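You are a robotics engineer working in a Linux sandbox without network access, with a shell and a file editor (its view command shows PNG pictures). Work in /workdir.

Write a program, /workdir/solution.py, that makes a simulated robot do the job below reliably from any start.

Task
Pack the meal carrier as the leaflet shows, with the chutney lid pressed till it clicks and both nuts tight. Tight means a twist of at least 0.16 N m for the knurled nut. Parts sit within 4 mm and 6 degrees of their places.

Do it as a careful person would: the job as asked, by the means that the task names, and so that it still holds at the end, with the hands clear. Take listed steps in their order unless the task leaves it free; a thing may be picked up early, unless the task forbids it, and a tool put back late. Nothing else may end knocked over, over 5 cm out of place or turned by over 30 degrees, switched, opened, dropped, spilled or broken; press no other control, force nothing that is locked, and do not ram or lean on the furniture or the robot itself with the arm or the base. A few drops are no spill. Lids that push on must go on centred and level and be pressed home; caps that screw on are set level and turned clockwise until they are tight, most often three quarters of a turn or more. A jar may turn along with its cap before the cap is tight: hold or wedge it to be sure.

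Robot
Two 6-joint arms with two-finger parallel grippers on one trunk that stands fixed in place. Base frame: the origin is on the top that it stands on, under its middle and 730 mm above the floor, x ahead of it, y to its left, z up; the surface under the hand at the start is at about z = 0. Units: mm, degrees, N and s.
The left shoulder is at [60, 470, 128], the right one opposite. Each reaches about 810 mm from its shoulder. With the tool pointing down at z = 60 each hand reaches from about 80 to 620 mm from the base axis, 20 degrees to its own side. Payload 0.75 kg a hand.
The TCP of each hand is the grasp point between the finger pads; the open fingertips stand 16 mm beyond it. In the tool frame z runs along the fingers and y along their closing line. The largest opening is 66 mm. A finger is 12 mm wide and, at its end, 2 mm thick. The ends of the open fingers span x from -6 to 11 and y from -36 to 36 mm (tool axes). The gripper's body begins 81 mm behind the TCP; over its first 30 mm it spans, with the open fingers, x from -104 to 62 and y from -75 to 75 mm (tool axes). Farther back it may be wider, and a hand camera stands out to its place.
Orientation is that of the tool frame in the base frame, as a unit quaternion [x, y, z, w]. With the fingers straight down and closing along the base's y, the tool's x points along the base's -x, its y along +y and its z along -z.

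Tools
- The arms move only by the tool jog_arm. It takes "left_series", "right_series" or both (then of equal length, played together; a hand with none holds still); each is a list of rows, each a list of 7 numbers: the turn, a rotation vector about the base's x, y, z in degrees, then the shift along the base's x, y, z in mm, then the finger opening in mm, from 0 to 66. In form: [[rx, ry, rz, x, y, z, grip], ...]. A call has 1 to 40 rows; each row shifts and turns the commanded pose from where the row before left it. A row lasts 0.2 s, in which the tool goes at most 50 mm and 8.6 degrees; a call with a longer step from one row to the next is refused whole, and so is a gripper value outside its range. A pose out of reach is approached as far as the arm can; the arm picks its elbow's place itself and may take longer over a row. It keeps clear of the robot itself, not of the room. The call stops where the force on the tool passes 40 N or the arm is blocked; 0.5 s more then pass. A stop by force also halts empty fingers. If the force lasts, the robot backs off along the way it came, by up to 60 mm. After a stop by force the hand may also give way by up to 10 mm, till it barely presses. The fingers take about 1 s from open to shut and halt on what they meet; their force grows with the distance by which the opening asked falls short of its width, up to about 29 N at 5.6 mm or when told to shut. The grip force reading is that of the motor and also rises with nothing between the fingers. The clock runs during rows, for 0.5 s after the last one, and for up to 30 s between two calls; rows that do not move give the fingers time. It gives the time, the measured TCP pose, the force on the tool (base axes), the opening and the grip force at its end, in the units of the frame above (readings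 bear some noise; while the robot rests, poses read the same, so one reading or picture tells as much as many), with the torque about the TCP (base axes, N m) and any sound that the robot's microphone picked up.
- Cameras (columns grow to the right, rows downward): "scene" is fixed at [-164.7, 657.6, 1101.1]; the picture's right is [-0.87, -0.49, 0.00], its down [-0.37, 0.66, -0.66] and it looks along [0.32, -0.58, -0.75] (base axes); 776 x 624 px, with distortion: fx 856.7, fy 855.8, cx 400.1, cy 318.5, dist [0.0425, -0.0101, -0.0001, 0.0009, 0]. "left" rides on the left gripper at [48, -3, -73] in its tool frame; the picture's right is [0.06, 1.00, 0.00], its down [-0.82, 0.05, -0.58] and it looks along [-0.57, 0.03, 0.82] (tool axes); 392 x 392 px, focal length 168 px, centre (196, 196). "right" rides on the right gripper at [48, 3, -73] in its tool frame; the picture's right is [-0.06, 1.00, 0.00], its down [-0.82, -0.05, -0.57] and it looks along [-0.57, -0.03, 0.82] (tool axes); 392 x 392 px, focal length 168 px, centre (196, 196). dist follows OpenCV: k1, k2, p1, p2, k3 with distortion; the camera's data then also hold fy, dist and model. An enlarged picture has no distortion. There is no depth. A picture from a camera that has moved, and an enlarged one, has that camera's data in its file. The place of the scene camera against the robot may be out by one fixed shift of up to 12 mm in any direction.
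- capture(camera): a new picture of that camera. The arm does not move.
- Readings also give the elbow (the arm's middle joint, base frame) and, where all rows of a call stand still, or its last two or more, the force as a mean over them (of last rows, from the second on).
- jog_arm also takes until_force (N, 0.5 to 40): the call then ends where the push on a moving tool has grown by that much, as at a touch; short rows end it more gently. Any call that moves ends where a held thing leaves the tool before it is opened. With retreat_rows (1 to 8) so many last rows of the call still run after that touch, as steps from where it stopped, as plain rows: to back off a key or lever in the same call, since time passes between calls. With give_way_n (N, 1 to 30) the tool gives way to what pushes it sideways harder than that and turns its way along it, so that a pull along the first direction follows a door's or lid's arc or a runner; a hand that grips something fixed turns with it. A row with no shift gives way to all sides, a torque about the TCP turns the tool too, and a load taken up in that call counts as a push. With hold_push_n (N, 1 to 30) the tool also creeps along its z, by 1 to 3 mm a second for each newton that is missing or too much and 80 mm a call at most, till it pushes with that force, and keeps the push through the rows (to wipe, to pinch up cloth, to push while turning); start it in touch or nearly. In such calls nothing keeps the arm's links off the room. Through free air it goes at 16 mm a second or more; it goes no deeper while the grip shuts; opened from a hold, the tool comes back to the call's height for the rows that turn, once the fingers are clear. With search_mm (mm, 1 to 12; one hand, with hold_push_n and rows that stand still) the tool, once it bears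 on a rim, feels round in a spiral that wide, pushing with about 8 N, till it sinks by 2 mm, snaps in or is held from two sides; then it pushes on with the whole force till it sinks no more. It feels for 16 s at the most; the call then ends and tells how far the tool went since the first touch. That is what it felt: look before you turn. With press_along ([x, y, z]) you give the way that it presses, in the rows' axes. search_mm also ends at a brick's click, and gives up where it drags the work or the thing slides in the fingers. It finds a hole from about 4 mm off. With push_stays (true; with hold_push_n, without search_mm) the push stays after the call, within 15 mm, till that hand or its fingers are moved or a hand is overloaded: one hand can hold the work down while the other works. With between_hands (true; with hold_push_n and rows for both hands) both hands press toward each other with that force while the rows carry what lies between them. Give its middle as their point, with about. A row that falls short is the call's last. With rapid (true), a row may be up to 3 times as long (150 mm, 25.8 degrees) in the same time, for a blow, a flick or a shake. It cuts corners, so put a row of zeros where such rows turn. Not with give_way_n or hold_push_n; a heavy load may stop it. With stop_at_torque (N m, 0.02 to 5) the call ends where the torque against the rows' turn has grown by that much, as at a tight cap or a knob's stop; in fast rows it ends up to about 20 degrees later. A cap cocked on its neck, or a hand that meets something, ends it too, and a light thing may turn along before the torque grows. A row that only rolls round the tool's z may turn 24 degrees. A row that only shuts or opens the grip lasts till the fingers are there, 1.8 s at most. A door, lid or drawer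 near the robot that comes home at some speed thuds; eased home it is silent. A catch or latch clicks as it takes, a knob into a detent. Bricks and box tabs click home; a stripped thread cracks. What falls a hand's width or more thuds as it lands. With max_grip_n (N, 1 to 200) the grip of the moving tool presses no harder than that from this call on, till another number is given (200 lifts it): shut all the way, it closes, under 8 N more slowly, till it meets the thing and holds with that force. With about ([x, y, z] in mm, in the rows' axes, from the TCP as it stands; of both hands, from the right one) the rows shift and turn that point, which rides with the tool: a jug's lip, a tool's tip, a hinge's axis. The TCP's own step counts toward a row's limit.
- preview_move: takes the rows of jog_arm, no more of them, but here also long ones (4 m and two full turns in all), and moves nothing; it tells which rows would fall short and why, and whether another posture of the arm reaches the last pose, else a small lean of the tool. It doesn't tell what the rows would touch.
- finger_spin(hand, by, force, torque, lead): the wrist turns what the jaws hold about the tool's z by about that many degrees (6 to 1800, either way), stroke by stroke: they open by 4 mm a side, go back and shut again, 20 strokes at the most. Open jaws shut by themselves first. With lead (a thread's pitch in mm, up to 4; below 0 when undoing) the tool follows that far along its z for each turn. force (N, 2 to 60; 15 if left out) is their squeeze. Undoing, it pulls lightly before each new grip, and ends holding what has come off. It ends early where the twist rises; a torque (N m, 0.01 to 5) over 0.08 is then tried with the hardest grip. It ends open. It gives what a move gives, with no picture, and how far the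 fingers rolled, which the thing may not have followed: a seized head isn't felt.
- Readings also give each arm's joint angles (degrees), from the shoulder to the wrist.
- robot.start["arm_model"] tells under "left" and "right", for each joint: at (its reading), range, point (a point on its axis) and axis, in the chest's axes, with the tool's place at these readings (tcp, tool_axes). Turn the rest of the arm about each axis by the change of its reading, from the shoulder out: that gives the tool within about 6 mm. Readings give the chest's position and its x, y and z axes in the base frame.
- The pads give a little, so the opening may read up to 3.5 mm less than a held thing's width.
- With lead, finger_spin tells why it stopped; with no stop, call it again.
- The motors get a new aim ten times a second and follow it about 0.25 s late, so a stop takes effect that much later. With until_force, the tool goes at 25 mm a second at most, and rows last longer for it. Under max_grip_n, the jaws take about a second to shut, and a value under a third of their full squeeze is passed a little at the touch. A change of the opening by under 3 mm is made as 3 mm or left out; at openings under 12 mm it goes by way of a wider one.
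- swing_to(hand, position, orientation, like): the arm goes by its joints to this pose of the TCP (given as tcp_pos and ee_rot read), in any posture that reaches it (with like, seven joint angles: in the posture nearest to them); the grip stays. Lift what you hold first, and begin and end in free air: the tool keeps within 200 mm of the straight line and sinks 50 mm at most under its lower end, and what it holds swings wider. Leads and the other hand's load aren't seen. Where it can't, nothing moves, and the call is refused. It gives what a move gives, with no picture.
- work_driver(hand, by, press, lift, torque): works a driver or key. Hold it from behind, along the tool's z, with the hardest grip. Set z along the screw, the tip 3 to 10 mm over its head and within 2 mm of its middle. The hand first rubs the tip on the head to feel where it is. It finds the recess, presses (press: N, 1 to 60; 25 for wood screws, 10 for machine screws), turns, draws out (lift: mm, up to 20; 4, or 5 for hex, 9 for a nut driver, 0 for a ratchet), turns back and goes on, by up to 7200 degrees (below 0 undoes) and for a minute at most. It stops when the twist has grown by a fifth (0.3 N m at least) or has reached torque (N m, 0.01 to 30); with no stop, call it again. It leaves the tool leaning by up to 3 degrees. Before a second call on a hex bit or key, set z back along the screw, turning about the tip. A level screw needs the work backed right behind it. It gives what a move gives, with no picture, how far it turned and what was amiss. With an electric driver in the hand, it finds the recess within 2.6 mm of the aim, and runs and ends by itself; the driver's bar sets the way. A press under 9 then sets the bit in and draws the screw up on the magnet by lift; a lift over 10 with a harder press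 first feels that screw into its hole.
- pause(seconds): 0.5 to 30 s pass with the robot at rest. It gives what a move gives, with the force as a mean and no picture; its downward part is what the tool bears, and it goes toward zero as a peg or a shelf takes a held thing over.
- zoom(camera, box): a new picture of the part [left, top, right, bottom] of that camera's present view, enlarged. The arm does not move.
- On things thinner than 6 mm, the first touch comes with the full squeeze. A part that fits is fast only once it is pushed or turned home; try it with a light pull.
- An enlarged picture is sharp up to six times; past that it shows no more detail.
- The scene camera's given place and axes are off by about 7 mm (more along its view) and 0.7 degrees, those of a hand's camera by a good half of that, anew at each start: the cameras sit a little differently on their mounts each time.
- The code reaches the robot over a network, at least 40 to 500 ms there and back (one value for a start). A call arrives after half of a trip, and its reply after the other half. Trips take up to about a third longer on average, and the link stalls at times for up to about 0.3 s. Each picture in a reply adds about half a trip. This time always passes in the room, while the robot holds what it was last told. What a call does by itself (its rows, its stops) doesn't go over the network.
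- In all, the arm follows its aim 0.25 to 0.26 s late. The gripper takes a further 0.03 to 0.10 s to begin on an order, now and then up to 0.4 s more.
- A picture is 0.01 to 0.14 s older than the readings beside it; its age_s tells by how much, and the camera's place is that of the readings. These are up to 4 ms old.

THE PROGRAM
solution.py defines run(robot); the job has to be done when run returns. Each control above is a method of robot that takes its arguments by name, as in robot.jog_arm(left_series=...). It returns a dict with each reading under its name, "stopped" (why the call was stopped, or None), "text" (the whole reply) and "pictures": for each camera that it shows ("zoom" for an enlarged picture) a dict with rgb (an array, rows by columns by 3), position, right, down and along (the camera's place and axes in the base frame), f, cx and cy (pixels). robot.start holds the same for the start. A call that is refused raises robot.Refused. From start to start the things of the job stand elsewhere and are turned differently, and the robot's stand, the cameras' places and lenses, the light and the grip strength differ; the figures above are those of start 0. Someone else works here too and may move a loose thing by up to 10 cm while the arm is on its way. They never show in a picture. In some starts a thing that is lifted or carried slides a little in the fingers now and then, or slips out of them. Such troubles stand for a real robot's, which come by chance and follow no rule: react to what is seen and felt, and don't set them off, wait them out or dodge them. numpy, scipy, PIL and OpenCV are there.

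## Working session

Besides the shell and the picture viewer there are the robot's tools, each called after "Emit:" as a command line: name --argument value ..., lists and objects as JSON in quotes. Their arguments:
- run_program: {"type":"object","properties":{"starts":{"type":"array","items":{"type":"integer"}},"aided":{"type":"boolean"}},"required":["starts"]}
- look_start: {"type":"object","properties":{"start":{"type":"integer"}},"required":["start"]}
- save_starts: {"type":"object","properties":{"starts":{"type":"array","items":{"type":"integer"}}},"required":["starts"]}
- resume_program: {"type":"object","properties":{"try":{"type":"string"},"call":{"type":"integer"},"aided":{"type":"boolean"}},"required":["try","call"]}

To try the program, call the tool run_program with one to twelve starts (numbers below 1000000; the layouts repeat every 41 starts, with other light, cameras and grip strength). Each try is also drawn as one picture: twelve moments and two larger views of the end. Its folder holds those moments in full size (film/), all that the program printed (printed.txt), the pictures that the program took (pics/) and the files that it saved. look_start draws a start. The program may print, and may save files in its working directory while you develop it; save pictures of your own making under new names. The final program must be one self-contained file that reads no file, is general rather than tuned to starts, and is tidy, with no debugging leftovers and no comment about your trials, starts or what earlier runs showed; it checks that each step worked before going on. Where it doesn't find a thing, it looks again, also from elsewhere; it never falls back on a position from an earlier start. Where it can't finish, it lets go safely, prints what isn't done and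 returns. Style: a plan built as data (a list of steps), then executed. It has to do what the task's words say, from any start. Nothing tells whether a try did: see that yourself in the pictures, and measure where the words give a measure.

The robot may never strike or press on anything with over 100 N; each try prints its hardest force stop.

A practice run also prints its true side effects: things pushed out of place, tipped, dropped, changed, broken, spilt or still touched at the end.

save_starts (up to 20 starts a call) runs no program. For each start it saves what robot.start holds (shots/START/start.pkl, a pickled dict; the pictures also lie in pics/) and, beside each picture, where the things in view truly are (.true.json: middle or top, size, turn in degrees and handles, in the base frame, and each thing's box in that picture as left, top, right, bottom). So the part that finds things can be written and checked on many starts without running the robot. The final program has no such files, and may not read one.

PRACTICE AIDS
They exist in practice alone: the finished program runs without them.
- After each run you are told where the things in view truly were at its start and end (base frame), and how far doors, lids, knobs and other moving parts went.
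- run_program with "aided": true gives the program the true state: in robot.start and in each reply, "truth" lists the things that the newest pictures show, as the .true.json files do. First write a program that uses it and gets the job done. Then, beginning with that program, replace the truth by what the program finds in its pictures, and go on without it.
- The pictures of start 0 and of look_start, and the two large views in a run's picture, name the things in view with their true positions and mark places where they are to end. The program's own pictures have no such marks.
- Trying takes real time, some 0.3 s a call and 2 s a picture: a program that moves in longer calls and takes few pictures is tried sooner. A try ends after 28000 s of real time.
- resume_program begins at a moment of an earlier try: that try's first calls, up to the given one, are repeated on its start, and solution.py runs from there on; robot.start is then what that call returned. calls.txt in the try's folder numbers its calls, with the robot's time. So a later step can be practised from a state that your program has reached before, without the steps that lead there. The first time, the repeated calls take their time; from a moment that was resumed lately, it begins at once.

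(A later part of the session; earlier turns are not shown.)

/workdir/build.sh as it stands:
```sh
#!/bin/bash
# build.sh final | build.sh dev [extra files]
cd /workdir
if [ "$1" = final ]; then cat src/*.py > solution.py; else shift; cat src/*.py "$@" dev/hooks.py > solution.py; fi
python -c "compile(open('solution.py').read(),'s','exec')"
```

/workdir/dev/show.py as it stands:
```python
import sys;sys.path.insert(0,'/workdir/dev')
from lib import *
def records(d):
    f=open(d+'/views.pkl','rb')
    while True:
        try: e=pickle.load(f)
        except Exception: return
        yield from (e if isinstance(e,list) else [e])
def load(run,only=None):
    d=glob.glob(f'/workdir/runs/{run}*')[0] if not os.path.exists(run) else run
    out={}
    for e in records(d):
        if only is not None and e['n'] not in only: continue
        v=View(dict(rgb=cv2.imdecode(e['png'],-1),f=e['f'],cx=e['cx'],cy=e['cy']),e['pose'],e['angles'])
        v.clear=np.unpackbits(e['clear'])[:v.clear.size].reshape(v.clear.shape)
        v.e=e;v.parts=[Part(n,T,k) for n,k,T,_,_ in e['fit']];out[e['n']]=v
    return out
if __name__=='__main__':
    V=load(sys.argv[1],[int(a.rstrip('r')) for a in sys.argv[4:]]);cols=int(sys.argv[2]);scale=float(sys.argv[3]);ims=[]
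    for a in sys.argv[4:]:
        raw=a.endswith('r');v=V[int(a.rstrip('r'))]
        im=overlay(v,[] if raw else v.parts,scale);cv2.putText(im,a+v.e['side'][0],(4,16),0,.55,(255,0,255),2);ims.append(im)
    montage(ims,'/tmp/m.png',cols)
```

```bash
cd /workdir; cat src/60_job.py | head -400
```

```text
# ---------------------------------------------------------------- the job

def outline(parts):
    return np.vstack([part.outline() for part in parts])


def raised(T, height):
    """The pose lifted to at least this height."""
    return shift(z=max(0, height - T[2, 3])) @ T


def gripper_points(gap):
    """Points on the lower faces of the gripper, in the tool's frame."""
    fingers = [(x, side * (gap / 2 + y), z) for side in (1, -1)
               for z, front, back, thick in ((16, -2, 9, 2), (0, -7, 12, 8), (-15, -13, 15, 14), (-30, -18, 18, 20))
               for x in (front, back) for y in (0, thick)]
    rail = [(x, y, -62) for x in (-20, 20) for y in range(-75, 76, 15)]
    camera = [(x, y, -59) for x in (34, 62) for y in (-15, 15)]
    return np.array(fingers + rail + camera + [(x, y, -81) for x in range(-104, 63, 15) for y in (-35, 0, 35)])


def crowding(tool, gap, obstacles):
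    """From 0, where the gripper has room round it and on its way down, to 1, where it would touch an obstacle."""
    gaps = apply(tool, gripper_points(gap))[:, None] - obstacles
    gaps[..., 2] = np.maximum(gaps[..., 2], 0)
    return max(0, 1 - norm(gaps, axis=2).min(initial=15) / 15)


def levelled(carrier):
    """The carrier's pose without its apparent tilt, true at the height of its lid."""
    return upright(apply(carrier, 130 * Z) - 130 * Z, yaw_of(carrier))


def guides(part):
    """The points of a part that have to meet their places: its two holes, or else its foot."""
    return np.array([(*rod, EAR * ("tin" in part.kind)) for rod in RODS] if part.kind in THREADED else [(0, 0, 0)])


def offset(part, seat):
    """How far the part's guides lie to the side of their places."""
    return norm((apply(part.pose, guides(part)) - apply(seat, guides(part)))[:, :2], axis=1).max()


def seated(part, step):
    """Whether the part, in the carrier's frame, sits in its place."""
    askance = abs(wrap(yaw_of(part.pose), 180)) if part.kind in THREADED else 0
    return norm(part.pose[:3, 3] - step.seat) < 3.8 and max(tilt_of(part.pose), askance) < 5.5


class Packer:
    def __init__(self, robot):
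        self.robot = robot
        self.arms = {side: Arm(robot, side) for side in ("left", "right")}
        self.loose = {"left": {}, "right": {}}  # parts by name, in the base frame as each arm sees it
        self.packed = {}  # parts by name, in the carrier's frame
        self.bench = {}  # a spot on each tray that is free once its two largest parts are packed
        self.stand = None  # the spoon's stand on the left tray

    def other(self, arm):
        return self.arms["left" if arm.side == "right" else "right"]

    # -- seeing

    def neighbours(self, arm, part):
        """The other parts, in the base frame as this arm sees it."""
        return [each for each in self.loose[arm.side].values() if each is not part] + \
               [each.at(arm.carrier @ each.pose) for name, each in self.packed.items() if name != part.name]

    def locate(self, arm, part):
        """Corrects a loose part's pose from a close look; tells whether it is there."""
        before, group, fallen = part.pose, with_stand(part), part.kind in FALLS
        view, others = arm.look(part.outline()), self.neighbours(arm, part)
        freedoms = [Freedom(group, part.pose[:3, 3], (0.3, 0.3, 4), (4, 4, 0 if fallen else 1.5))]
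        if part.kind == "spoon":
            freedoms.append(Freedom([part], apply(part.pose, 15 * Z), (1, 1, 0)))
        if fitted([view], group, freedoms, others).quality() < SEEN - 0.1 * fallen:
            part.pose = before
            return False
        find_ears([view], part, others)
        if tilt_of(part.pose) < 1 and part.kind != "spoon":
            part.pose = upright(part.pose[:3, 3], yaw_of(part.pose))
        return True

    def inspect(self, arm, part, place, kinds):
        """Looks closely, from two sides, whether the part is near this place and which way up it lies."""
        views, others = [], self.neighbours(arm, part)
        for aside in (0, 100):
            spot = shift(y=aside * arm.sign) @ raised(place, CLEAR)
            self.travel(arm, arm.eased(hand(spot[:3, 3], arm.bearings(spot)[0])))
            views.append(arm.look(around(place, 50, 50)))
        guesses = [Part(part.name, kind=kind) for kind in kinds]
        scores = [evidence(views, guess, place, others) for guess in guesses]
        if max(scores) < CONVINCING:
            return False
        best = guesses[np.argmax(scores)]
        part.become(best.kind)
        part.pose = raised(best.pose, TRAY_FLOOR / 2) if best.kind in FALLS else best.pose
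        find_ears(views[:1], part, others)
        return True

    def seek(self, arm, part):
        """Looks for a part that is not where it was, upright or fallen, from there and from elsewhere."""
        arm.opening, views, others = OPEN, [], self.neighbours(arm, part)
        kinds = [part.upright_kind] + [kind for kind, fall in FALLS.items() if fall.kind == part.upright_kind]
        for post in [arm.eased(raised(arm.pose, CLEAR)), *SURVEY[arm.side]]:
            self.travel(arm, post)
            views.append(arm.look())
            for guess in [Part(part.name, kind=kind) for kind in kinds]:
                least = FAINT if guess.kind in THREADED else LIKELY
                if detect(views[-2:], guess, others, arm.sign, least) and self.inspect(arm, part, guess.pose, kinds):
                    return
        raise Trouble(f"the {part.name} was not found")

    def seek_carrier(self, arm):
        """Looks for the carrier round its last place, with an arm that is at its post."""
        stack, old = merged(self.packed.values()), levelled(arm.carrier)
        if search([arm.look()], stack, around(old, 120), [], yaw_of(old) + np.arange(-36, 37, 12)):
            for each in self.arms.values():
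                each.carrier = stack.pose @ inv(old) @ each.carrier
            self.travel(arm, self.post(arm))

    def watch(self, arm, part):
        """Measures with both hands' cameras where the carrier stands; gives the part as it lies in its frame."""
        stack, both = [each for name, each in self.packed.items() if name != part.name], (self.other(arm), arm)
        seen = part.at(inv(arm.carrier) @ (arm.pose @ arm.hold if arm.held else part.pose))
        views = [each.look(apply(each.carrier, outline([*stack, seen])), 12) for each in both]
        for each, view in zip(both, views):
            view.pose = inv(levelled(each.carrier)) @ view.pose
        tool, pads = views[1].pose @ inv(arm.mount), None
        Fingers(arm.width, tool).mask(views[0])
        if arm.held:
            seen.pose, pads = tool @ arm.hold, apply(tool, 12 * Z)
        hidden = arm.held and part.kind == "spoon" and seen.pose[2, 3] < IN_SIGHT - 25
        fit = measure(*views, stack, seen, pads, 0.6 if hidden else 2)
        if fit.quality(view=views[0]) < 0.4:
            self.seek_carrier(both[0])
            raise Trouble("the carrier is not where it was")
        for each, view in zip(both, views):
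            each.carrier = each.pose @ each.mount @ inv(view.pose)
        if fit.quality(seen) < 0.4:
            raise Lost(f"the {part.name} is not where it was expected")
        part.pose = arm.carrier @ seen.pose
        if arm.held:
            arm.hold = inv(arm.pose) @ part.pose
        return seen

    # -- moving about

    def post(self, arm):
        """Where an idle hand watches the carrier from."""
        x, y = (225, -40) if arm.carrier is None else arm.carrier[:2, 3]
        return arm.eased(hand((x, y + 160 * arm.sign, 270), -90 * arm.sign, 40))

    def travel(self, arm, goal):
        """Takes the empty hand to goal, over the top of everything."""
        if norm(difference(goal, arm.pose)[3:5]) < 25:
            return arm.go(goal)
        arm.go(*[arm.eased(raised(end, CLEAR)) for end in (arm.pose, goal) if end[2, 3] < CLEAR - 10], goal)

    def withdraw(self, arm, rise=25):
        """Draws the hand off the carrier and takes it to its post."""
        if arm.pose[2, 3] < CLEAR:
            arm.back_off(rise)
        arm.opening = OPEN
        self.travel(arm, self.post(arm))

    def obstacles(self, arm, part):
        """Points on all that the gripper has to keep clear of when it takes the part."""
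        return outline(self.neighbours(arm, part) + [self.stand] * (part.kind != "spoon" and arm.side == "left"))

    def choose_grip(self, arm, part, seats, grips):
        """The grip with the most room, for the joints and round the gripper, both here and at one of the seats."""
        way, obstacles, options = HANDLING[part.kind], self.obstacles(arm, part), []
        for grip in grips:
            at_seat = min(arm.effort(seat @ grip) for seat in seats)
            for turned in [part.pose @ turn(Z, degrees) for degrees in way.turns]:
                crowded = crowding(turned @ grip, way.gap, obstacles)
                if crowded < TOUCHING:
                    effort = max(arm.effort(turned @ grip), arm.effort(backed(turned @ grip, 60)))
                    options.append((effort + crowded + at_seat, turned, grip))
        if not options:
            raise Cramped(f"there is no room to take the {part.name}")
        _, part.pose, grip = min(options, key=lambda option: option[0])
        return grip

    # -- handling

    def holds(self, arm, part):
        return abs(arm.width - HANDLING[part.kind].width) < (1.6 if "tin" in part.kind else 2.5)

    def approach(self, arm, part, grip):
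        """Brings the open fingers round the part, looking on the way; tells whether it stayed in its place."""
        def goal(rise):
            return shift(z=hover) @ backed(part.pose @ grip, rise)

        hover = 9 * (part.kind in FALLS)  # the fingertips go down to the tray for these, and must not drag it
        arm.opening = OPEN
        self.travel(arm, arm.eased(raised(backed(part.pose @ grip, 60), 200 if part.kind == "frame" else 150)))
        if not self.locate(arm, part):
            return False
        arm.opening = HANDLING[part.kind].gap
        for rise, pace, within, leeway in ((35, 20, 2, 8), (0, 10, 1.2, 4)):
            before = goal(rise)
            arm.reach(before, pace, within)
            if not self.locate(arm, part) or norm(difference(goal(rise), before)[3:]) > leeway:
                arm.back_off(45 - rise)
                return False
        arm.reach(goal(0), 10, 1.2)
        if hover:
            arm.sink(part.pose @ grip, 4)
        return True

    def pick(self, arm, part, seats, grips=None):
        """Grips the part so that it can go to one of the seats (base frame); tells whether it is held."""
        way = HANDLING[part.kind]
        if self.approach(arm, part, self.choose_grip(arm, part, seats, grips or way.grips)):
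            arm.source, arm.hold = arm.pose, inv(arm.pose) @ part.pose
            arm.grip(0, way.force)
            if self.holds(arm, part):
                arm.held = part
                return True
            arm.grip(way.gap)
            arm.back_off(45)
        return False

    def to_bench(self, arm, part, roll, grips=None):
        """Takes a part to the bench, rolling a fallen one back so that it settles when the fingers open."""
        tipped, obstacles = resting(part, turn(X, -roll)), self.obstacles(arm, part)
        if norm(obstacles[:, :2] - self.bench[arm.side][:2], axis=1).min() < 50:
            raise Trouble(f"there is no room to set the {part.name} down")
        ends = [upright(self.bench[arm.side], yaw) @ tipped for yaw in ROUND]
        if part.kind == "lying spoon":
            ends = sorted(ends, key=lambda end: max(arm.strain(backed(end @ SLANTED, mm)) for mm in (0, 60)))[:5]
        if arm.held or self.pick(arm, part, ends, grips):
            goals = [end @ inv(arm.hold) for end in ends]
            goal = min(goals, key=lambda each: arm.effort(each) + crowding(each, OPEN, obstacles))
            arm.go(raised(arm.pose, 130), raised(goal, 130), shift(z=15) @ goal, pace=15)
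            arm.reach(shift(z=1) @ goal, 5, 3)
            self.release(arm)
            arm.grip(min(arm.opening + 25, OPEN))
            arm.back_off(50)

    def stand_up(self, arm, spoon, seats):
        """Takes the spoon that lies on the bench so that the hand can hold it upright; tells whether it is held."""
        fall = FALLS[spoon.kind]
        spoon.pose = upright((*spoon.pose[:2, 3], self.bench[arm.side][2]), yaw_of(spoon.pose))
        if not self.pick(arm, spoon, [seat @ inv(fall.pose) for seat in seats], [SLANTED]):
            return False
        arm.hold = arm.hold @ fall.pose
        spoon.become(fall.kind)
        return True

    def fetch(self, arm, part, seats):
        """Picks the part up for one of the seats; one that has fallen or is hard to get at goes by the bench."""
        for _ in range(6):
            fall = FALLS.get(part.kind)
            try:
                if not fall:
                    if arm.held or self.pick(arm, part, seats):
                        return
                elif arm.held or fall.kind != "spoon" or norm(part.pose[:3, 3] - self.bench[arm.side]) > 25:
                    self.to_bench(arm, part, fall.roll)
                elif self.stand_up(arm, part, seats):
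                    return
            except Cramped:
                self.to_bench(arm, part, 0, leaning(HANDLING[part.kind].grips))
            self.seek(arm, part)
        raise Trouble(f"the {part.name} could not be picked up")

    def release(self, arm):
        """Opens the fingers just clear of the held part."""
        part, arm.held = arm.held, None
        arm.grip(HANDLING[part.kind].width + 9)

    def centre(self, arm, seat, height, within):
        """Brings the held part to this height, with its holes, or its foot, over their places."""
        arm.reach(arm.placing(seat, height), 8, within, apply(arm.hold, guides(arm.held).mean(0)))

    def line_up(self, arm, step, part):
        """Fetches the part and brings it just over its entry; gives the seat that it is to go to."""
        seats, over = [upright(step.seat, degrees) for degrees in step.turns], max(step.carry, IN_SIGHT)
        self.fetch(arm, part, [arm.carrier @ raised(seat, over) for seat in seats])
        seat = min(seats, key=lambda seat: arm.effort(arm.placing(seat, over)))
        height = arm.placing(seat, step.carry)[2, 3]
        arm.go(raised(arm.pose, min(arm.pose[2, 3] + 35, height)), pace=10)
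        arm.go(raised(arm.pose, height), arm.placing(seat, over), pace=25)
        self.watch(arm, part)
        arm.go(arm.placing(seat, step.entry + 14), pace=15)
        for attempt in range(6):
            self.centre(arm, seat, step.entry + 5.5, 0.6 * step.play)
            if offset(self.watch(arm, part), seat) < step.play * (1 + attempt / 8):
                return seat
        raise Trouble(f"the {part.name} could not be lined up")

    def lower(self, arm, seat, height, pace):
        """Slides the held part down to this height; where it catches, eases it back, centres it and tries again."""
        for _ in range(4):
            arm.sink(arm.placing(seat, height), pace)
            seen = self.watch(arm, arm.held).pose
            if seen[2, 3] < height + 5 and tilt_of(seen) < 4.5:
                return self.centre(arm, seat, seen[2, 3], 1.2)
            self.centre(arm, seat, seen[2, 3] + 6 + SPAN * np.radians(tilt_of(seen)), 0.6)
        raise Trouble(f"the {arm.held.name} caught on something")

    def accept(self, arm, step, part):
        """Takes the open hand away and looks whether the part sits in its place; if so, counts it as packed."""
        self.withdraw(arm)
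        seen = self.watch(arm, part)
        if seated(seen, step):
            self.packed[step.part] = seen
            self.loose[arm.side].pop(step.part, None)
        return seated(seen, step)

    def wind(self, arm, yaw, strokes, pace, torque):
        """Turns a nut in strokes of 120 degrees from this yaw, with a light grip; tells whether it came up snug."""
        for _ in range(strokes):
            arm.opening = 0
            snug = arm.roll_to(yaw - 120, pace, max_grip_n=12, stop_at_torque=torque)
            arm.opening = 36
            arm.roll_to(yaw, max_grip_n=200)
            if snug:
                return True
        return False

    def tighten(self, arm):
        """Turns a snug nut on in small steps with the hardest grip; gives the highest twist that was reached."""
        arm.grip(0)
        width, highest = arm.width, 0.0
        for _ in range(14):
            arm.roll(3)
            torque = arm.torque()
            highest = max(highest, torque)
            if torque > TIGHT or torque < highest - 0.06 or arm.width < width - 0.8:
                break
        arm.grip(36)
        return highest

    # -- the actions of the plan

    def survey(self, arm, step):
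        """Finds the parts on the arm's side, and calibrates the arm on them."""
        def calibrate():
            found = [*parts.values()]
            freedoms = [Freedom([view], view.eye, 3, 6) for view in views] + [sliding([part], 5, 3) for part in found]
            Fit(views, found, freedoms).refine()
            arm.calibrate(views, found)

        views, parts = [], self.loose[arm.side]
        for post in SURVEY[arm.side]:
            arm.go(post)
            views.append(arm.look())
            if parts:
                fitted(views[-1:], [*parts.values()], [Freedom(views[-1:], arm.pose[:3, 3], 2.5, 5)])
            for part in [Part(name) for name in ON_TRAYS[arm.side] if name not in parts]:
                if part.kind in LANDMARKS and detect(views[-1:], part, [*parts.values()], arm.sign):
                    parts[part.name] = part
            if parts:
                calibrate()
        for name in ON_TRAYS[arm.side]:
            part = parts.get(name, Part(name))
            if not detect(views, part, self.neighbours(arm, part), arm.sign):
                self.seek(arm, part)
            parts[name] = part
        calibrate()
        self.bench[arm.side] = np.mean([parts[name].pose[:3, 3] for name in ON_TRAYS[arm.side][:2]], axis=0)
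        if "spoon" in parts:
            self.stand = Part("spoon stand", parts["spoon"].pose)

    def set_out(self, arm, step):
        """Stands the frame between the trays, where both hands reach all of it."""
        frame = self.loose[arm.side][step.part]
        self.travel(self.other(arm), self.post(self.other(arm)))
        low = 105 + max(part.pose[1, 3] for part in self.loose["right"].values() if part is not frame)
        high = min(part.pose[1, 3] for part in self.loose["left"].values()) - 138
        place = upright((225, np.clip(-40, low, high) if low < high else (low + high) / 2, 0), 180)
        self.fetch(arm, frame, [place])
        ends = [upright((*end[:2, 3], step.carry), yaw_of(end)) for end in (arm.pose @ arm.hold, place)]
        arm.go(*[blend(*ends, share) @ inv(arm.hold) for share in (0, 0.5, 1)], pace=20)
        arm.reach(shift(z=8) @ place @ inv(arm.hold), 10, 3)
        arm.go(shift(z=-3) @ place @ inv(arm.hold), pace=5)
        frame.pose = upright((*(arm.pose @ arm.hold)[:2, 3], 0), yaw_of(arm.pose @ arm.hold))
        self.release(arm)
        self.withdraw(arm, 70)
        for each in self.arms.values():
            seen = frame.at(frame.pose)
            freedom = Freedom([seen], frame.pose[:3, 3], (0, 0, 2), (7, 7, 2))
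            if fitted([each.look(seen.outline(), 30)], [seen], [freedom]).quality() < 0.45:
                raise Trouble("the frame does not stand where it was put")
            each.carrier = seen.pose
        self.packed[step.part] = frame.at(np.eye(4))
        del self.loose[arm.side][step.part]

    def put_on(self, arm, step):
        """Threads a part onto the rods, or sets it into its ring, pot or tube."""
        part = self.loose[arm.side][step.part]
        seat = self.line_up(arm, step, part)
        floor = step.seat[2] + max(step.aim, 0)
        inside = max(step.entry - 12, floor + 4)
        self.lower(arm, seat, inside, 5)
        for height in np.linspace(inside, floor + 4, int((inside - floor + 32) / 40) + 1)[1:]:
```

```bash
cd /workdir; cat src/60_job.py | tail -n +401
```

```text
            self.lower(arm, seat, height, 8)
        arm.sink(arm.placing(seat, step.seat[2] + step.aim), 4)
        seen = self.watch(arm, part)
        if seen.pose[2, 3] > floor + 4:
            raise Trouble(f"the {part.name} did not go down to its place")
        self.release(arm)
        part.pose = shift(z=step.seat[2] - seen.pose[2, 3]) @ part.pose
        if not self.accept(arm, step, part):
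            raise Trouble(f"the {part.name} does not sit in its place")

    def press(self, arm, step):
        """Presses the lid home with the shut fingertips, harder each time till it has clicked."""
        lid = Part(step.part, arm.carrier @ self.packed[step.part].pose)

        def goal(rise):
            return hand(lid.pose[:3, 3] + (CAP_TOP + 16 + rise) * Z, yaw_of(arm.carrier)) @ shift(x=-3.5)

        arm.opening = 0
        self.travel(arm, goal(20))
        if not seated(self.watch(arm, lid), step):
            raise Trouble(f"the {step.part} does not sit on its pot")
        arm.reach(goal(3), 8, 1, (0, 0, 16))
        for force in (15, 22, 30):
            arm.jog([np.zeros(6)] * 10, hold_push_n=force)
            clicked = any("snap" in each.heard for each in self.arms.values())
            if clicked:
                break
        if not (self.accept(arm, step, lid) and (clicked or self.packed[step.part].pose[2, 3] < step.seat[2] + 0.8)):
            raise Trouble(f"the {step.part} did not click home")

    def screw_down(self, arm, step):
        """Runs a nut down its thread, slowly at the end, and tightens it against the measured twist."""
        nut = Part(step.part, arm.carrier @ self.packed[step.part].pose)

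        def goal(yaw, rise=0):
            return hand(nut.pose[:3, 3] + (19.5 + rise) * Z, yaw)

        yaw = min((yaw_of(arm.carrier) + 60 + half for half in HALF),
                  key=lambda start: max(arm.effort(goal(start)), arm.effort(goal(start - 120))))
        arm.renew_command()
        arm.opening = 40
        self.travel(arm, goal(yaw, 25))
        self.watch(arm, nut)
        arm.reach(goal(yaw, 14), 8, 1.5)
        snug, needed = False, TIGHT
        for _ in range(16):
            gap = self.watch(arm, nut).pose[2, 3] - step.seat[2]
            snug = snug and gap < 1.8
            arm.reach(goal(yaw) @ shift(x=-2.5 * snug), 5, 0.8, (0, 0, 10))
            if snug:
                torque, needed = self.tighten(arm), max(needed - 0.015, 0.2)
                if torque > needed and self.accept(arm, step, nut):
                    return
                snug = torque > 0.12
            elif gap > 1.6:
                snug = self.wind(arm, yaw, int(min((gap - 1.2) / 0.39, 6)), 23, 0.15)
            else:
                snug = self.wind(arm, yaw, 4, 6, 0.08)
        raise Trouble(f"the {step.part} did not get tight")

    # -- carrying out the plan

    def clear_hand(self, arm):
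        """Opens fingers that hold nothing loose and lifts them off whatever they are at."""
        if arm.held:
            arm.held.pose = arm.pose @ arm.hold
            self.release(arm)
        elif arm.opening == 0:
            arm.grip(min(arm.width + 9, OPEN))
        if arm.pose[2, 3] < CLEAR:
            arm.back_off(40)

    def recover(self, arm, step):
        """After a mishap, clears the hand and finds a part that it has lost; tells whether the step is done even so."""
        if arm.held and self.holds(arm, arm.held):
            return False
        self.clear_hand(arm)
        part = self.loose[arm.side].get(step.part)
        if part is None:
            return False
        last = inv(arm.carrier) @ part.pose if self.packed else None
        if self.packed and norm(last[:2, 3] - step.seat[:2]) < 25:
            for guess in (upright(step.seat, yaw_of(last)), last):
                part.pose = arm.carrier @ guess
                with suppress(Lost):
                    return self.accept(arm, step, part)
        self.seek(arm, part)
        return False

    def perform(self, step):
        """Does one step of the plan, trying again after a mishap; tells whether it is done."""
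        arm, action = self.arms[step.side], getattr(self, step.action.replace(" ", "_"))
        for attempt in range(ATTEMPTS):
            try:
                if not (attempt and self.recover(arm, step)):
                    action(arm, step)
                return True
            except (Trouble, self.robot.Refused) as error:
                print(f"{step.action} {step.part}: {error}")
            if arm.knocks > 2:
                break
        return False

    def let_go(self, step):
        """Puts back what the hand still holds, and takes the hand clear."""
        arm = self.arms[step.side]
        with suppress(Trouble, self.robot.Refused):
            if arm.held and self.holds(arm, arm.held):
                height = arm.source[2, 3] + step.carry
                arm.go(raised(arm.pose, height), raised(arm.source, height), arm.source, pace=15)
        with suppress(Trouble, self.robot.Refused):
            self.clear_hand(arm)


def run(robot):
    packer = Packer(robot)
    for index, step in enumerate(PLAN):
        if not packer.perform(step):
            packer.let_go(step)
            print("Not done:", "; ".join(f"{each.action} {each.part}" for each in PLAN[index:]))
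            return
    print("The meal carrier is packed.")
```

```bash
cd /workdir; ls -la /tmp/regset.pkl; cat dev/reg2.py; cat dev/resume.py; cat dev/hooks.py; cat dev/mkdrops.py
```

```text
-rw-r--r-- 1 agent agent 71923824 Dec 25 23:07 /tmp/regset.pkl
import sys,re;sys.path.insert(0,'/workdir/dev')
from show import *
from collections import defaultdict
cv2.setNumThreads(1)
def mk(e):
    v=View(dict(rgb=cv2.imdecode(e['png'],-1),f=e['f'],cx=e['cx'],cy=e['cy']),e['pose'],e['angles'])
    v.clear=np.unpackbits(e['clear'])[:v.clear.size].reshape(v.clear.shape);v.e=e;return v
HT={'rice tin':42,'lentil tin':42,'date tin':42,'carrier lid':15,'handle':47,'nut':15,'chutney pot':26,'chutney lid':14.1,'spoon':127}
def regress(kinds=None,verbose=False):
    E=defaultdict(list)
    for run,name,ea,eb in pickle.load(open('/tmp/regset.pkl','rb')):
        if kinds and not any(k in name for k in kinds): continue
        a,b=mk(ea),mk(eb);parts=[Part(n,T) for n,k,T,_,_ in ea['fit']]
        part=[p for p in parts if p.name==name][0];st=[p for p in parts if p is not part]
        mount=inv(eb['tool'])@eb['first']
        for v in (a,b):
            pass
        Fs=[t for t in eb['truth'] if t['name']=='meal carrier frame']
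        if not Fs: continue
        F=upright([*Fs[0]['centre'][:2],0],Fs[0]['yaw'])@shift(y=13.6)
        ts=[apply(inv(F),t['centre']) for t in eb['truth'] if KIND.get(t['name'])==part.kind]
        if not ts: continue
        t=min(ts,key=lambda t:norm(t[:2]-part.pose[:2,3]))
        f=measure(a,b,st,part,apply(b.pose@inv(mount),12*Z),2)
        e=apply(part.pose,HT[part.kind]/2*Z)-t
        E[name].append(np.r_[e,f.quality(view=a),f.quality(part,a),f.quality(part,b)])
        if verbose: print(run,name,E[name][-1])
    for k,v in E.items(): v=np.array(v);print('%-12s'%k,len(v),'mean',v.mean(0),'sd',v[:,:3].std(0),'max',abs(v[:,:2]).max(0))
if __name__=='__main__':
    if len(sys.argv)>1 and os.path.exists(sys.argv[1]): exec(open(sys.argv[1]).read());sys.argv.pop(1)
    regress(sys.argv[1:],len(sys.argv)==2)
# resume.py RUN:STEP[:UNTIL[:CALL]] ... -> /tmp/resume.py ; with CALL the step begins with a recovery
import sys,glob,pickle,base64
out=[]
for a in sys.argv[1:]:
    a=a.split(':');d='/workdir/runs/'+a[0];st=pickle.load(open(d+'/states.pkl','rb'))[int(a[1])]
    st['until']=int(a[2]) if len(a)>2 else 99;st['recover']=len(a)>3
    if st['recover']: st['n']=int(a[3])
    st['clock']=float([l for l in open(d+'/log.txt') if l.startswith(' #') and ' t=' in l and int(l.split()[0][1:])<=st['n']][-1].split()[1][2:])
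    out.append(st);print(d,'call',st['n'],st['clock'])
open('/tmp/resume.py','w').write('\nRESUME=%r\n'%base64.b64encode(pickle.dumps(out)).decode())

# ======== development hooks (not part of the final program)
import pickle, time, traceback, base64
import ctypes,resource
cv2.setNumThreads(1);_T0=time.time()
    for _n in ('scipy_openblas_set_num_threads','scipy_openblas_set_num_threads64_'):
        try: getattr(ctypes.CDLL(_l),_n)(1)
        except Exception: pass
np.set_printoptions(precision=1,suppress=True,linewidth=220)
_LOG=open('log.txt','w');_REC=[];_SPY=[None]
KIND={'meal carrier frame':'frame','rice meal tin':'rice tin','lentil meal tin':'lentil tin','date meal tin':'date tin','meal carrier lid':'carrier lid','carrying handle':'handle','chutney pot':'chutney pot','chutney lid':'chutney lid','knurled nut':'nut','carrier spoon':'spoon'}
def log(*a): print(*a,file=_LOG,flush=True)
def d6(d): return 'rot %s mm %s'%(np.degrees(d[:3]).round(1),d[3:].round(1))
def p6(T): return '%s tilt %s yaw %.1f'%(T[:3,3].round(1),np.degrees(T[:2,2]).round(1),yaw_of(T))
class Spy:
    def __init__(s,r,n=0): s._r=r;s.start=r.start;s.Refused=r.Refused;s.n=n;s.pics=0;s.truth=r.start.get('truth')
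    def __getattr__(s,name):
        f=getattr(s._r,name)
        def call(**k):
            try: r=f(**k)
            except s.Refused as e: log(' REFUSED',name,e);raise
            s.n+=1
            if r.get('truth') is not None and r.get('pictures'): s.truth=r['truth']
            extra=[l for l in r['text'].split('\n') if l and not l.startswith(('left_','right_','chest','clock','left joints allow','right joints allow'))]
            if name in('zoom','capture'):
                s.pics+=1;log(' #%d %s'%(s.n,name),*k.values(),[l for l in extra if 'heard' in l] or '')
            else:
                h='left' if 'left_series' in k or k.get('hand')=='left' else 'right'
                o={a:b for a,b in k.items() if 'series' not in a}
                if h+'_tcp_pos' in r: log(' #%d t=%.0f %s %s'%(s.n,r['clock'],name[:3],h[0]),len(k.get(h+'_series',[])),o or '',r[h+'_tcp_pos'],'F',r[h+'_force'],'w',r[h+'_gripper_width'],r[h+'_grasp_force'],'STOP '+r['stopped'] if r['stopped'] else '',extra or '',r[h+'_ft_torque'] if o else '')
            return r
        return call
def _wrap(cls,name):
    def deco(fn):
        old=getattr(cls,name);setattr(cls,name,lambda self,*a,**k: fn(old,self,*a,**k))
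    return deco
@_wrap(Arm,'look')
def _(old,self,*a,**k):
    v=old(self,*a,**k);v.n=self.robot.n;v.side=self.side;v.truth=self.robot.truth;v.tool=self.pose;v.width=self.width;v.first=v.pose
    v.rec=dict(n=v.n,side=v.side,png=cv2.imencode('.png',v.rgb)[1],f=v.focal,cx=v.centre[0],cy=v.centre[1],pose=v.pose,first=v.pose,angles=v.angles,truth=v.truth,tool=v.tool,width=v.width,clear=np.packbits(v.clear),fit=[])
    _REC.append(v.rec)
    if len(_REC)>5: pickle.dump(_REC.pop(0),_VF);_VF.flush()
    return v
_VF=open('views.pkl','wb')
_FITS=[]
@_wrap(Fit,'refine')
def _(old,self,*a,**k):
    old(self,*a,**k);return self
@_wrap(Fit,'place')
def _(old,self,*a,**k):
    old(self,*a,**k)
    for v in self.views:
        if hasattr(v,'rec'): v.rec.update(fit=[(p.name,p.kind,p.pose,0,0) for p in self.screens if isinstance(p,Part)],pose=v.pose)
_fitted=fitted
def fitted(*a,**k):
    f=_fitted(*a,**k);_FITS[:]=[_q(f)];return f
def _q(f): return ' '.join('%s:%s=%.2f/%d'%(k[0].side[0],k[1].name.replace(' ','')[:9],q,f.count[k]) for k,q in f.support.items())
@_wrap(Packer,'locate')
def _(old,self,arm,part,*a):
    b=part.pose;r=old(self,arm,part,*a);log('locate',part.name if part.kind not in FALLS else part.kind,r,_FITS[-1],d6(difference(part.pose,b)),'at',p6(part.pose));return r
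_measure=measure
def measure(a,b,stack,part,*r):
    f=_measure(a,b,stack,part,*r);log('watch',part.name,p6(part.pose),'|',_q(f))
    T={t.kind:t for t in true_parts(b.truth)}
    if 'frame' in T:
        for t in true_parts(b.truth):
            if t.kind==part.kind and norm((inv(T['frame'].pose)@t.pose)[:2,3]-part.pose[:2,3])<60: log('      truth',(inv(T['frame'].pose)@t.pose)[:3,3].round(1),'tilt',t.tilt,'yaw',wrap(yaw_of(t.pose)-yaw_of(T['frame'].pose)))
    return f
@_wrap(Packer,'watch')
def _(old,self,arm,part,*a,**k):
    c={s:x.carrier for s,x in self.arms.items()};h=arm.hold;f=old(self,arm,part,*a,**k)
    log('     ',*['%s %s'%(s[0],d6(difference(x.carrier@shift(z=100),c[s]@shift(z=100)))) for s,x in self.arms.items()],'slip '+d6(difference(arm.pose@arm.hold,arm.pose@h)) if arm.held else '')
    return f
@_wrap(Packer,'recover')
def _(old,self,*a,**k):
    log('RECOVER')
    try: return old(self,*a,**k)
    except Exception as e: log('TROUBLE in recover',repr(e));raise
_detect=detect
def detect(views,part,others,sign,*a):
    t=time.process_time();r=_detect(views,part,others,sign,*a)
    c=[x for v in views for x in true_parts(v.truth) if x.kind==part.kind]
    b=min(c,key=lambda x:norm(x.pose[:3,3]-part.pose[:3,3])) if r and c else None
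    log('detect',part.kind,len(views),r,'%.1fs'%(time.process_time()-t),p6(part.pose) if r else '','err %s %.0f'%((part.pose-b.pose)[:2,3].round(),wrap(yaw_of(part.pose)-yaw_of(b.pose),180)) if b else '');return r
_evidence=evidence
def evidence(views,guess,place,others):
    q=_evidence(views,guess,place,others);log('evidence',guess.kind,'%.0f'%q,p6(guess.pose) if q else '',[(t['centre'],t['tilt'],t['yaw']) for t in views[0].truth or [] if KIND.get(t['name'])==guess.upright_kind]);return q
@_wrap(Packer,'choose_grip')
def _(old,self,arm,part,seats,grips):
    try: g=old(self,arm,part,seats,grips)
    except Cramped: log('CRAMPED',part.kind);raise
    log('grip',part.kind,p6(part.pose@g),'crowding %.2f effort %.2f'%(crowding(part.pose@g,HANDLING[part.kind].gap,self.obstacles(arm,part)),arm.effort(part.pose@g)));return g
@_wrap(Arm,'torque')
def _(old,self):
    t=old(self);log('torque %.3f'%t,'yaw %.1f'%yaw_of(self.pose),'w',self.width);return t
@_wrap(Arm,'reach')
def _(old,self,goal,pace,within,spot=(0,0,0)):
    n=self.robot.n;old(self,goal,pace,within,spot);log('reach',self.robot.n-n,'calls within',round(within,2),'miss',self.miss(goal,spot).round(1),'lean %.1f'%np.degrees(norm(difference(goal,self.pose)[:2])))
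def dump():
    for e in _REC: pickle.dump(e,_VF)
    _VF.close()
def true_parts(truth):
    out=[]
    for t in truth or []:
        if t['name'] not in KIND: continue
        T=upright([*t['centre'][:2],t['foot_top_z'][0]],t['yaw'])
        if 'frame' in t['name']: T=T@shift(y=13.6)
        out.append(Part(KIND[t['name']],T));out[-1].tilt=t.get('tilt')
    return out
_STATES={}
def _save(pk,i):
    P=lambda d:{n:dict(p.__dict__,shapes=None) for n,p in d.items()}
    st=dict(i=i,n=pk.robot.n,arms={s:{k:v for k,v in a.__dict__.items() if k not in('robot','reply','held')} for s,a in pk.arms.items()},loose={s:P(d) for s,d in pk.loose.items()},packed=P(pk.packed),held={s:a.held and a.held.name for s,a in pk.arms.items()},
        rest={k:v for k,v in pk.__dict__.items() if k not in('robot','arms','loose','packed','held','stand')},stand=pk.stand and pk.stand.pose)
    _STATES[i]=st;pickle.dump(_STATES,open('states.pkl','wb'))
def _restore(st,robot):
    def P(d):
        out={}
        for n,e in d.items(): out[n]=Part(n);out[n].__dict__.update({k:v for k,v in e.items() if k!='shapes'});out[n].become(out[n].kind)
        return out
    pk=Packer.__new__(Packer);pk.robot=robot;pk.arms={};pk.__dict__.update(st['rest']);pk.stand=None if st.get('stand') is None else Part('spoon stand',st['stand'])
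    for s,d in st['arms'].items(): a=pk.arms[s]=Arm.__new__(Arm);a.command=Rotation.from_matrix(DOWN[:3,:3]);a.__dict__.update(d);a.robot=robot
    pk.loose={s:P(d) for s,d in st['loose'].items()};pk.packed=P(st['packed'])
    for s,a in pk.arms.items(): a.held=pk.loose[s].get(st['held'][s]);a.reply=robot.start
    return pk
_PLAN=list(PLAN)
for _name in {s.action.replace(' ','_') for s in PLAN}:
    @_wrap(Packer,_name)
    def _(old,self,arm,step,*a,**k):
        i=_PLAN.index(step)
        if i not in _STATES: _save(self,i)
        log('=== STEP',i,step.action,step.part,'from call',self.robot.n,'cpu %.0f wall %.0f rss %d'%(time.process_time(),time.time()-_T0,resource.getrusage(0).ru_maxrss/1024))
        try: return old(self,arm,step,*a,**k)
        except Exception as e: log('TROUBLE',repr(e));raise
_run=run
def run(robot):
    global Packer
    st=min(pickle.loads(base64.b64decode(RESUME)),key=lambda s:abs(s['clock']-robot.start['clock'])+1000*min(norm(np.radians(robot.start[h+'_joint angles'])[Arm.JOINTS]-s['arms'][h]['angles']) for h in('left','right'))) if 'RESUME' in globals() else None
    spy=_SPY[0]=Spy(robot,st['n'] if st else 0);t=time.process_time()
    if st:
        pk=_restore(st,spy);Packer.__new__=lambda cls,*a:pk;Packer.__init__=lambda *a:None;PLAN[:]=_PLAN[st['i']:st['until']+1];log('resumed',st['i'],st['n'],st['clock'],robot.start['clock'])
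        if st['recover']:
            a=pk.arms[PLAN[0].side];a.take(robot.start);a.slack=np.zeros(6);a.opening=0 if a.width<1 else a.width;a.command=Rotation.from_quat(robot.start[a.side+'_ee_rot']);name=PLAN[0].action.replace(' ','_');real=getattr(Packer,name)
            def first(*a):
                if st.pop('recover',0): raise Trouble('resumed')
                return real(*a)
            setattr(Packer,name,first)
    if 'UNTIL' in globals(): PLAN[:]=[s for s in PLAN if _PLAN.index(s)<=UNTIL]
    try: _run(spy)
    except Exception: log(traceback.format_exc());print(traceback.format_exc()[-500:])
    finally: dump();print('calls',spy.n,'pics',spy.pics,'cpu %.0f'%(time.process_time()-t))
# writes /tmp/drops.py: start keys + the DROPS dict given as argument + injector
import pickle,sys,numpy as np
K={}
for i in range(20):
    m=pickle.load(open(f'/workdir/shots/{i}/start.pkl','rb'))['arm_model']
    K[i]=[float(x) for s in('left','right') for x in np.radians(m[s]['at'])[[0,1,3,4,5,6]].round(4)]
A=np.array(list(K.values()));D=np.linalg.norm(A[:,None]-A,axis=2)+np.eye(20)*9;print('min key distance',D.min())
open('/tmp/drops.py','w').write(f'START_KEYS={K}\nDROPS={sys.argv[1]}\n'+open('/workdir/dev/inject.py').read())
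```

```bash
cd /workdir; time OMP_NUM_THREADS=1 timeout 560 python dev/reg2.py 2>&1 | tail -20
```

```text
rice tin     13 mean [-0.2  -0.45 -0.2   0.88  0.83  0.65] sd [0.33 0.4  0.32] max [0.85 0.98]
lentil tin   15 mean [-0.16  0.15  0.65  0.86  0.86  0.67] sd [0.42 0.45 0.36] max [1.14 1.1 ]
date tin     16 mean [-0.3  -0.76 -0.04  0.85  0.82  0.63] sd [0.38 0.39 0.31] max [1.28 1.35]
chutney pot  16 mean [-0.28 -0.5  -0.34  0.86  0.84  0.8 ] sd [0.33 0.36 0.25] max [0.94 1.36]
chutney lid  16 mean [-0.07 -0.49 -0.9   0.86  0.88  0.87] sd [0.47 0.45 0.42] max [0.87 1.37]
carrier lid  18 mean [-0.36 -0.47 -0.41  0.85  0.81  0.88] sd [0.35 0.43 0.5 ] max [1.08 1.01]
handle       10 mean [ 0.03  0.09 -0.38  0.84  0.89  0.93] sd [0.38 0.37 0.27] max [0.79 0.68]
first nut    15 mean [-0.23  0.16 -0.45  0.83  0.49  0.92] sd [0.35 0.6  0.31] max [0.67 1.27]
second nut   12 mean [ 0.32  0.31 -0.28  0.83  0.39  0.87] sd [0.42 0.7  0.31] max [1.14 1.79]
spoon        15 mean [-0.44 -0.15  0.34  0.84  0.63  0.73] sd [0.5  0.35 0.38] max [1.25 0.87]
real	4m14.922s
user	4m1.858s
sys	0m10.494s
```

```bash
cd /workdir; python dev/resume.py 020_start10:3:5:78 020_start1:15:15:627 020_start4:15:15:639 020_start5:15:15:615 020_start7:15:15:646 && ./build.sh dev /tmp/resume.py && wc -c solution.py
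```

```text
/workdir/runs/020_start10 call 78 208.0
/workdir/runs/020_start1 call 627 1096.0
/workdir/runs/020_start4 call 639 1113.0
/workdir/runs/020_start5 call 615 1082.0
/workdir/runs/020_start7 call 646 1187.0
133886 solution.py
```

Emit:
resume_program --try "020_start10" --call 78 --aided true

```text
start 10: the program ran to its end; ended at 455 s after 136 calls; force stops 0; side effects: none; picture: runs/023_start10/film.png
truly, at the start (base frame, mm): meal carrier frame middle [338.0, -52.0, 84.0], turned -105.0 degrees; rice meal tin middle [265.0, 255.0, 25.0], turned -90.0 degrees; lentil meal tin middle [232.0, -375.0, 25.0], turned -91.0 degrees; date meal tin middle [415.0, 255.0, 25.0], turned -90.0 degrees; chutney pot middle [335.0, 120.0, 17.0], turned -90.0 degrees; meal carrier lid middle [366.0, -376.0, 12.0], turned -91.0 degrees; carrying handle middle [460.0, -363.0, 28.0], turned -91.0 degrees; carrier spoon middle [440.0, 115.0, 67.0], turned -90.0 degrees; chutney lid middle [235.0, 120.0, 12.0], turned -90.0 degrees; knurled nut middle [238.0, -240.0, 12.0], turned -91.0 degrees; knurled nut middle [338.0, -241.0, 12.0], turned -91.0 degrees; carrier parts tray middle [327.0, -341.0, 6.0], turned -91.0 degrees; meal tin tray middle [340.0, 220.0, 17.0], turned -90.0 degrees; meal carrier leaflet middle [623.0, -89.0, 133.0], turned -91.0 degrees
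truly, at the end (base frame, mm): meal carrier frame middle [217.0, -24.0, 84.0], turned -179.0 degrees; rice meal tin middle [217.0, -37.0, 26.0], turned 1.0 degrees; lentil meal tin middle [217.0, -38.0, 68.0], turned -179.0 degrees; date meal tin middle [217.0, -39.0, 110.0], turned 2.0 degrees; chutney pot middle [335.0, 120.0, 17.0], turned -90.0 degrees; meal carrier lid middle [366.0, -376.0, 12.0], turned -91.0 degrees; carrying handle middle [460.0, -363.0, 28.0], turned -91.0 degrees; carrier spoon middle [439.0, 115.0, 67.0], turned -90.0 degrees; chutney lid middle [235.0, 120.0, 12.0], turned -90.0 degrees; knurled nut middle [338.0, -241.0, 12.0], turned -91.0 degrees; meal tin tray middle [339.0, 220.0, 17.0], turned -90.0 degrees; carrier parts tray middle [327.0, -341.0, 6.0], turned -91.0 degrees
put on rice tin: resumed
The meal carrier is packed.
calls 214 pics 60 cpu 46
```

Emit:
resume_program --try "020_start7" --call 646 --aided true

```text
start 7: the program ran to its end; ended at 1313 s after 60 calls; force stops 0; side effects: none; picture: runs/024_start7/film.png
truly, at the start (base frame, mm): meal carrier frame middle [356.0, -71.0, 84.0], turned -99.0 degrees; rice meal tin middle [229.0, 242.0, 25.0], turned -81.0 degrees; lentil meal tin middle [240.0, -373.0, 25.0], turned -90.0 degrees; date meal tin middle [378.0, 266.0, 25.0], turned -81.0 degrees; chutney pot middle [319.0, 120.0, 17.0], turned -81.0 degrees; meal carrier lid middle [374.0, -374.0, 12.0], turned -90.0 degrees; carrying handle middle [468.0, -359.0, 28.0], turned -90.0 degrees; carrier spoon middle [424.0, 131.0, 67.0], turned -81.0 degrees; chutney lid middle [221.0, 104.0, 12.0], turned -81.0 degrees; knurled nut middle [245.0, -238.0, 12.0], turned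 -90.0 degrees; knurled nut middle [345.0, -238.0, 12.0], turned -90.0 degrees; carrier parts tray middle [334.0, -338.0, 6.0], turned -90.0 degrees; meal tin tray middle [309.0, 219.0, 17.0], turned -81.0 degrees; meal carrier leaflet middle [618.0, -81.0, 133.0], turned -88.0 degrees
truly, at the end (base frame, mm): meal carrier frame middle [236.0, -36.0, 84.0], turned 178.0 degrees; rice meal tin middle [236.0, -49.0, 26.0], turned -2.0 degrees; lentil meal tin middle [235.0, -49.0, 68.0], turned 178.0 degrees; date meal tin middle [235.0, -50.0, 110.0], turned -2.0 degrees; meal carrier lid middle [235.0, -49.0, 139.0], turned -3.0 degrees; carrying handle middle [234.0, -49.0, 171.0], turned 178.0 degrees; carrier spoon middle [238.0, 25.0, 68.0], turned -172.0 degrees; knurled nut middle [307.0, -52.0, 160.0], turned -129.0 degrees; knurled nut middle [163.0, -46.0, 160.0], turned -113.0 degrees; meal tin tray middle [312.0, 214.0, 17.0], turned -81.0 degrees; carrier parts tray middle [334.0, -338.0, 6.0], turned -90.0 degrees; meal carrier leaflet middle [618.0, -81.0, 133.0], turned -88.0 degrees
put on spoon: resumed
The meal carrier is packed.
calls 706 pics 24 cpu 19
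```

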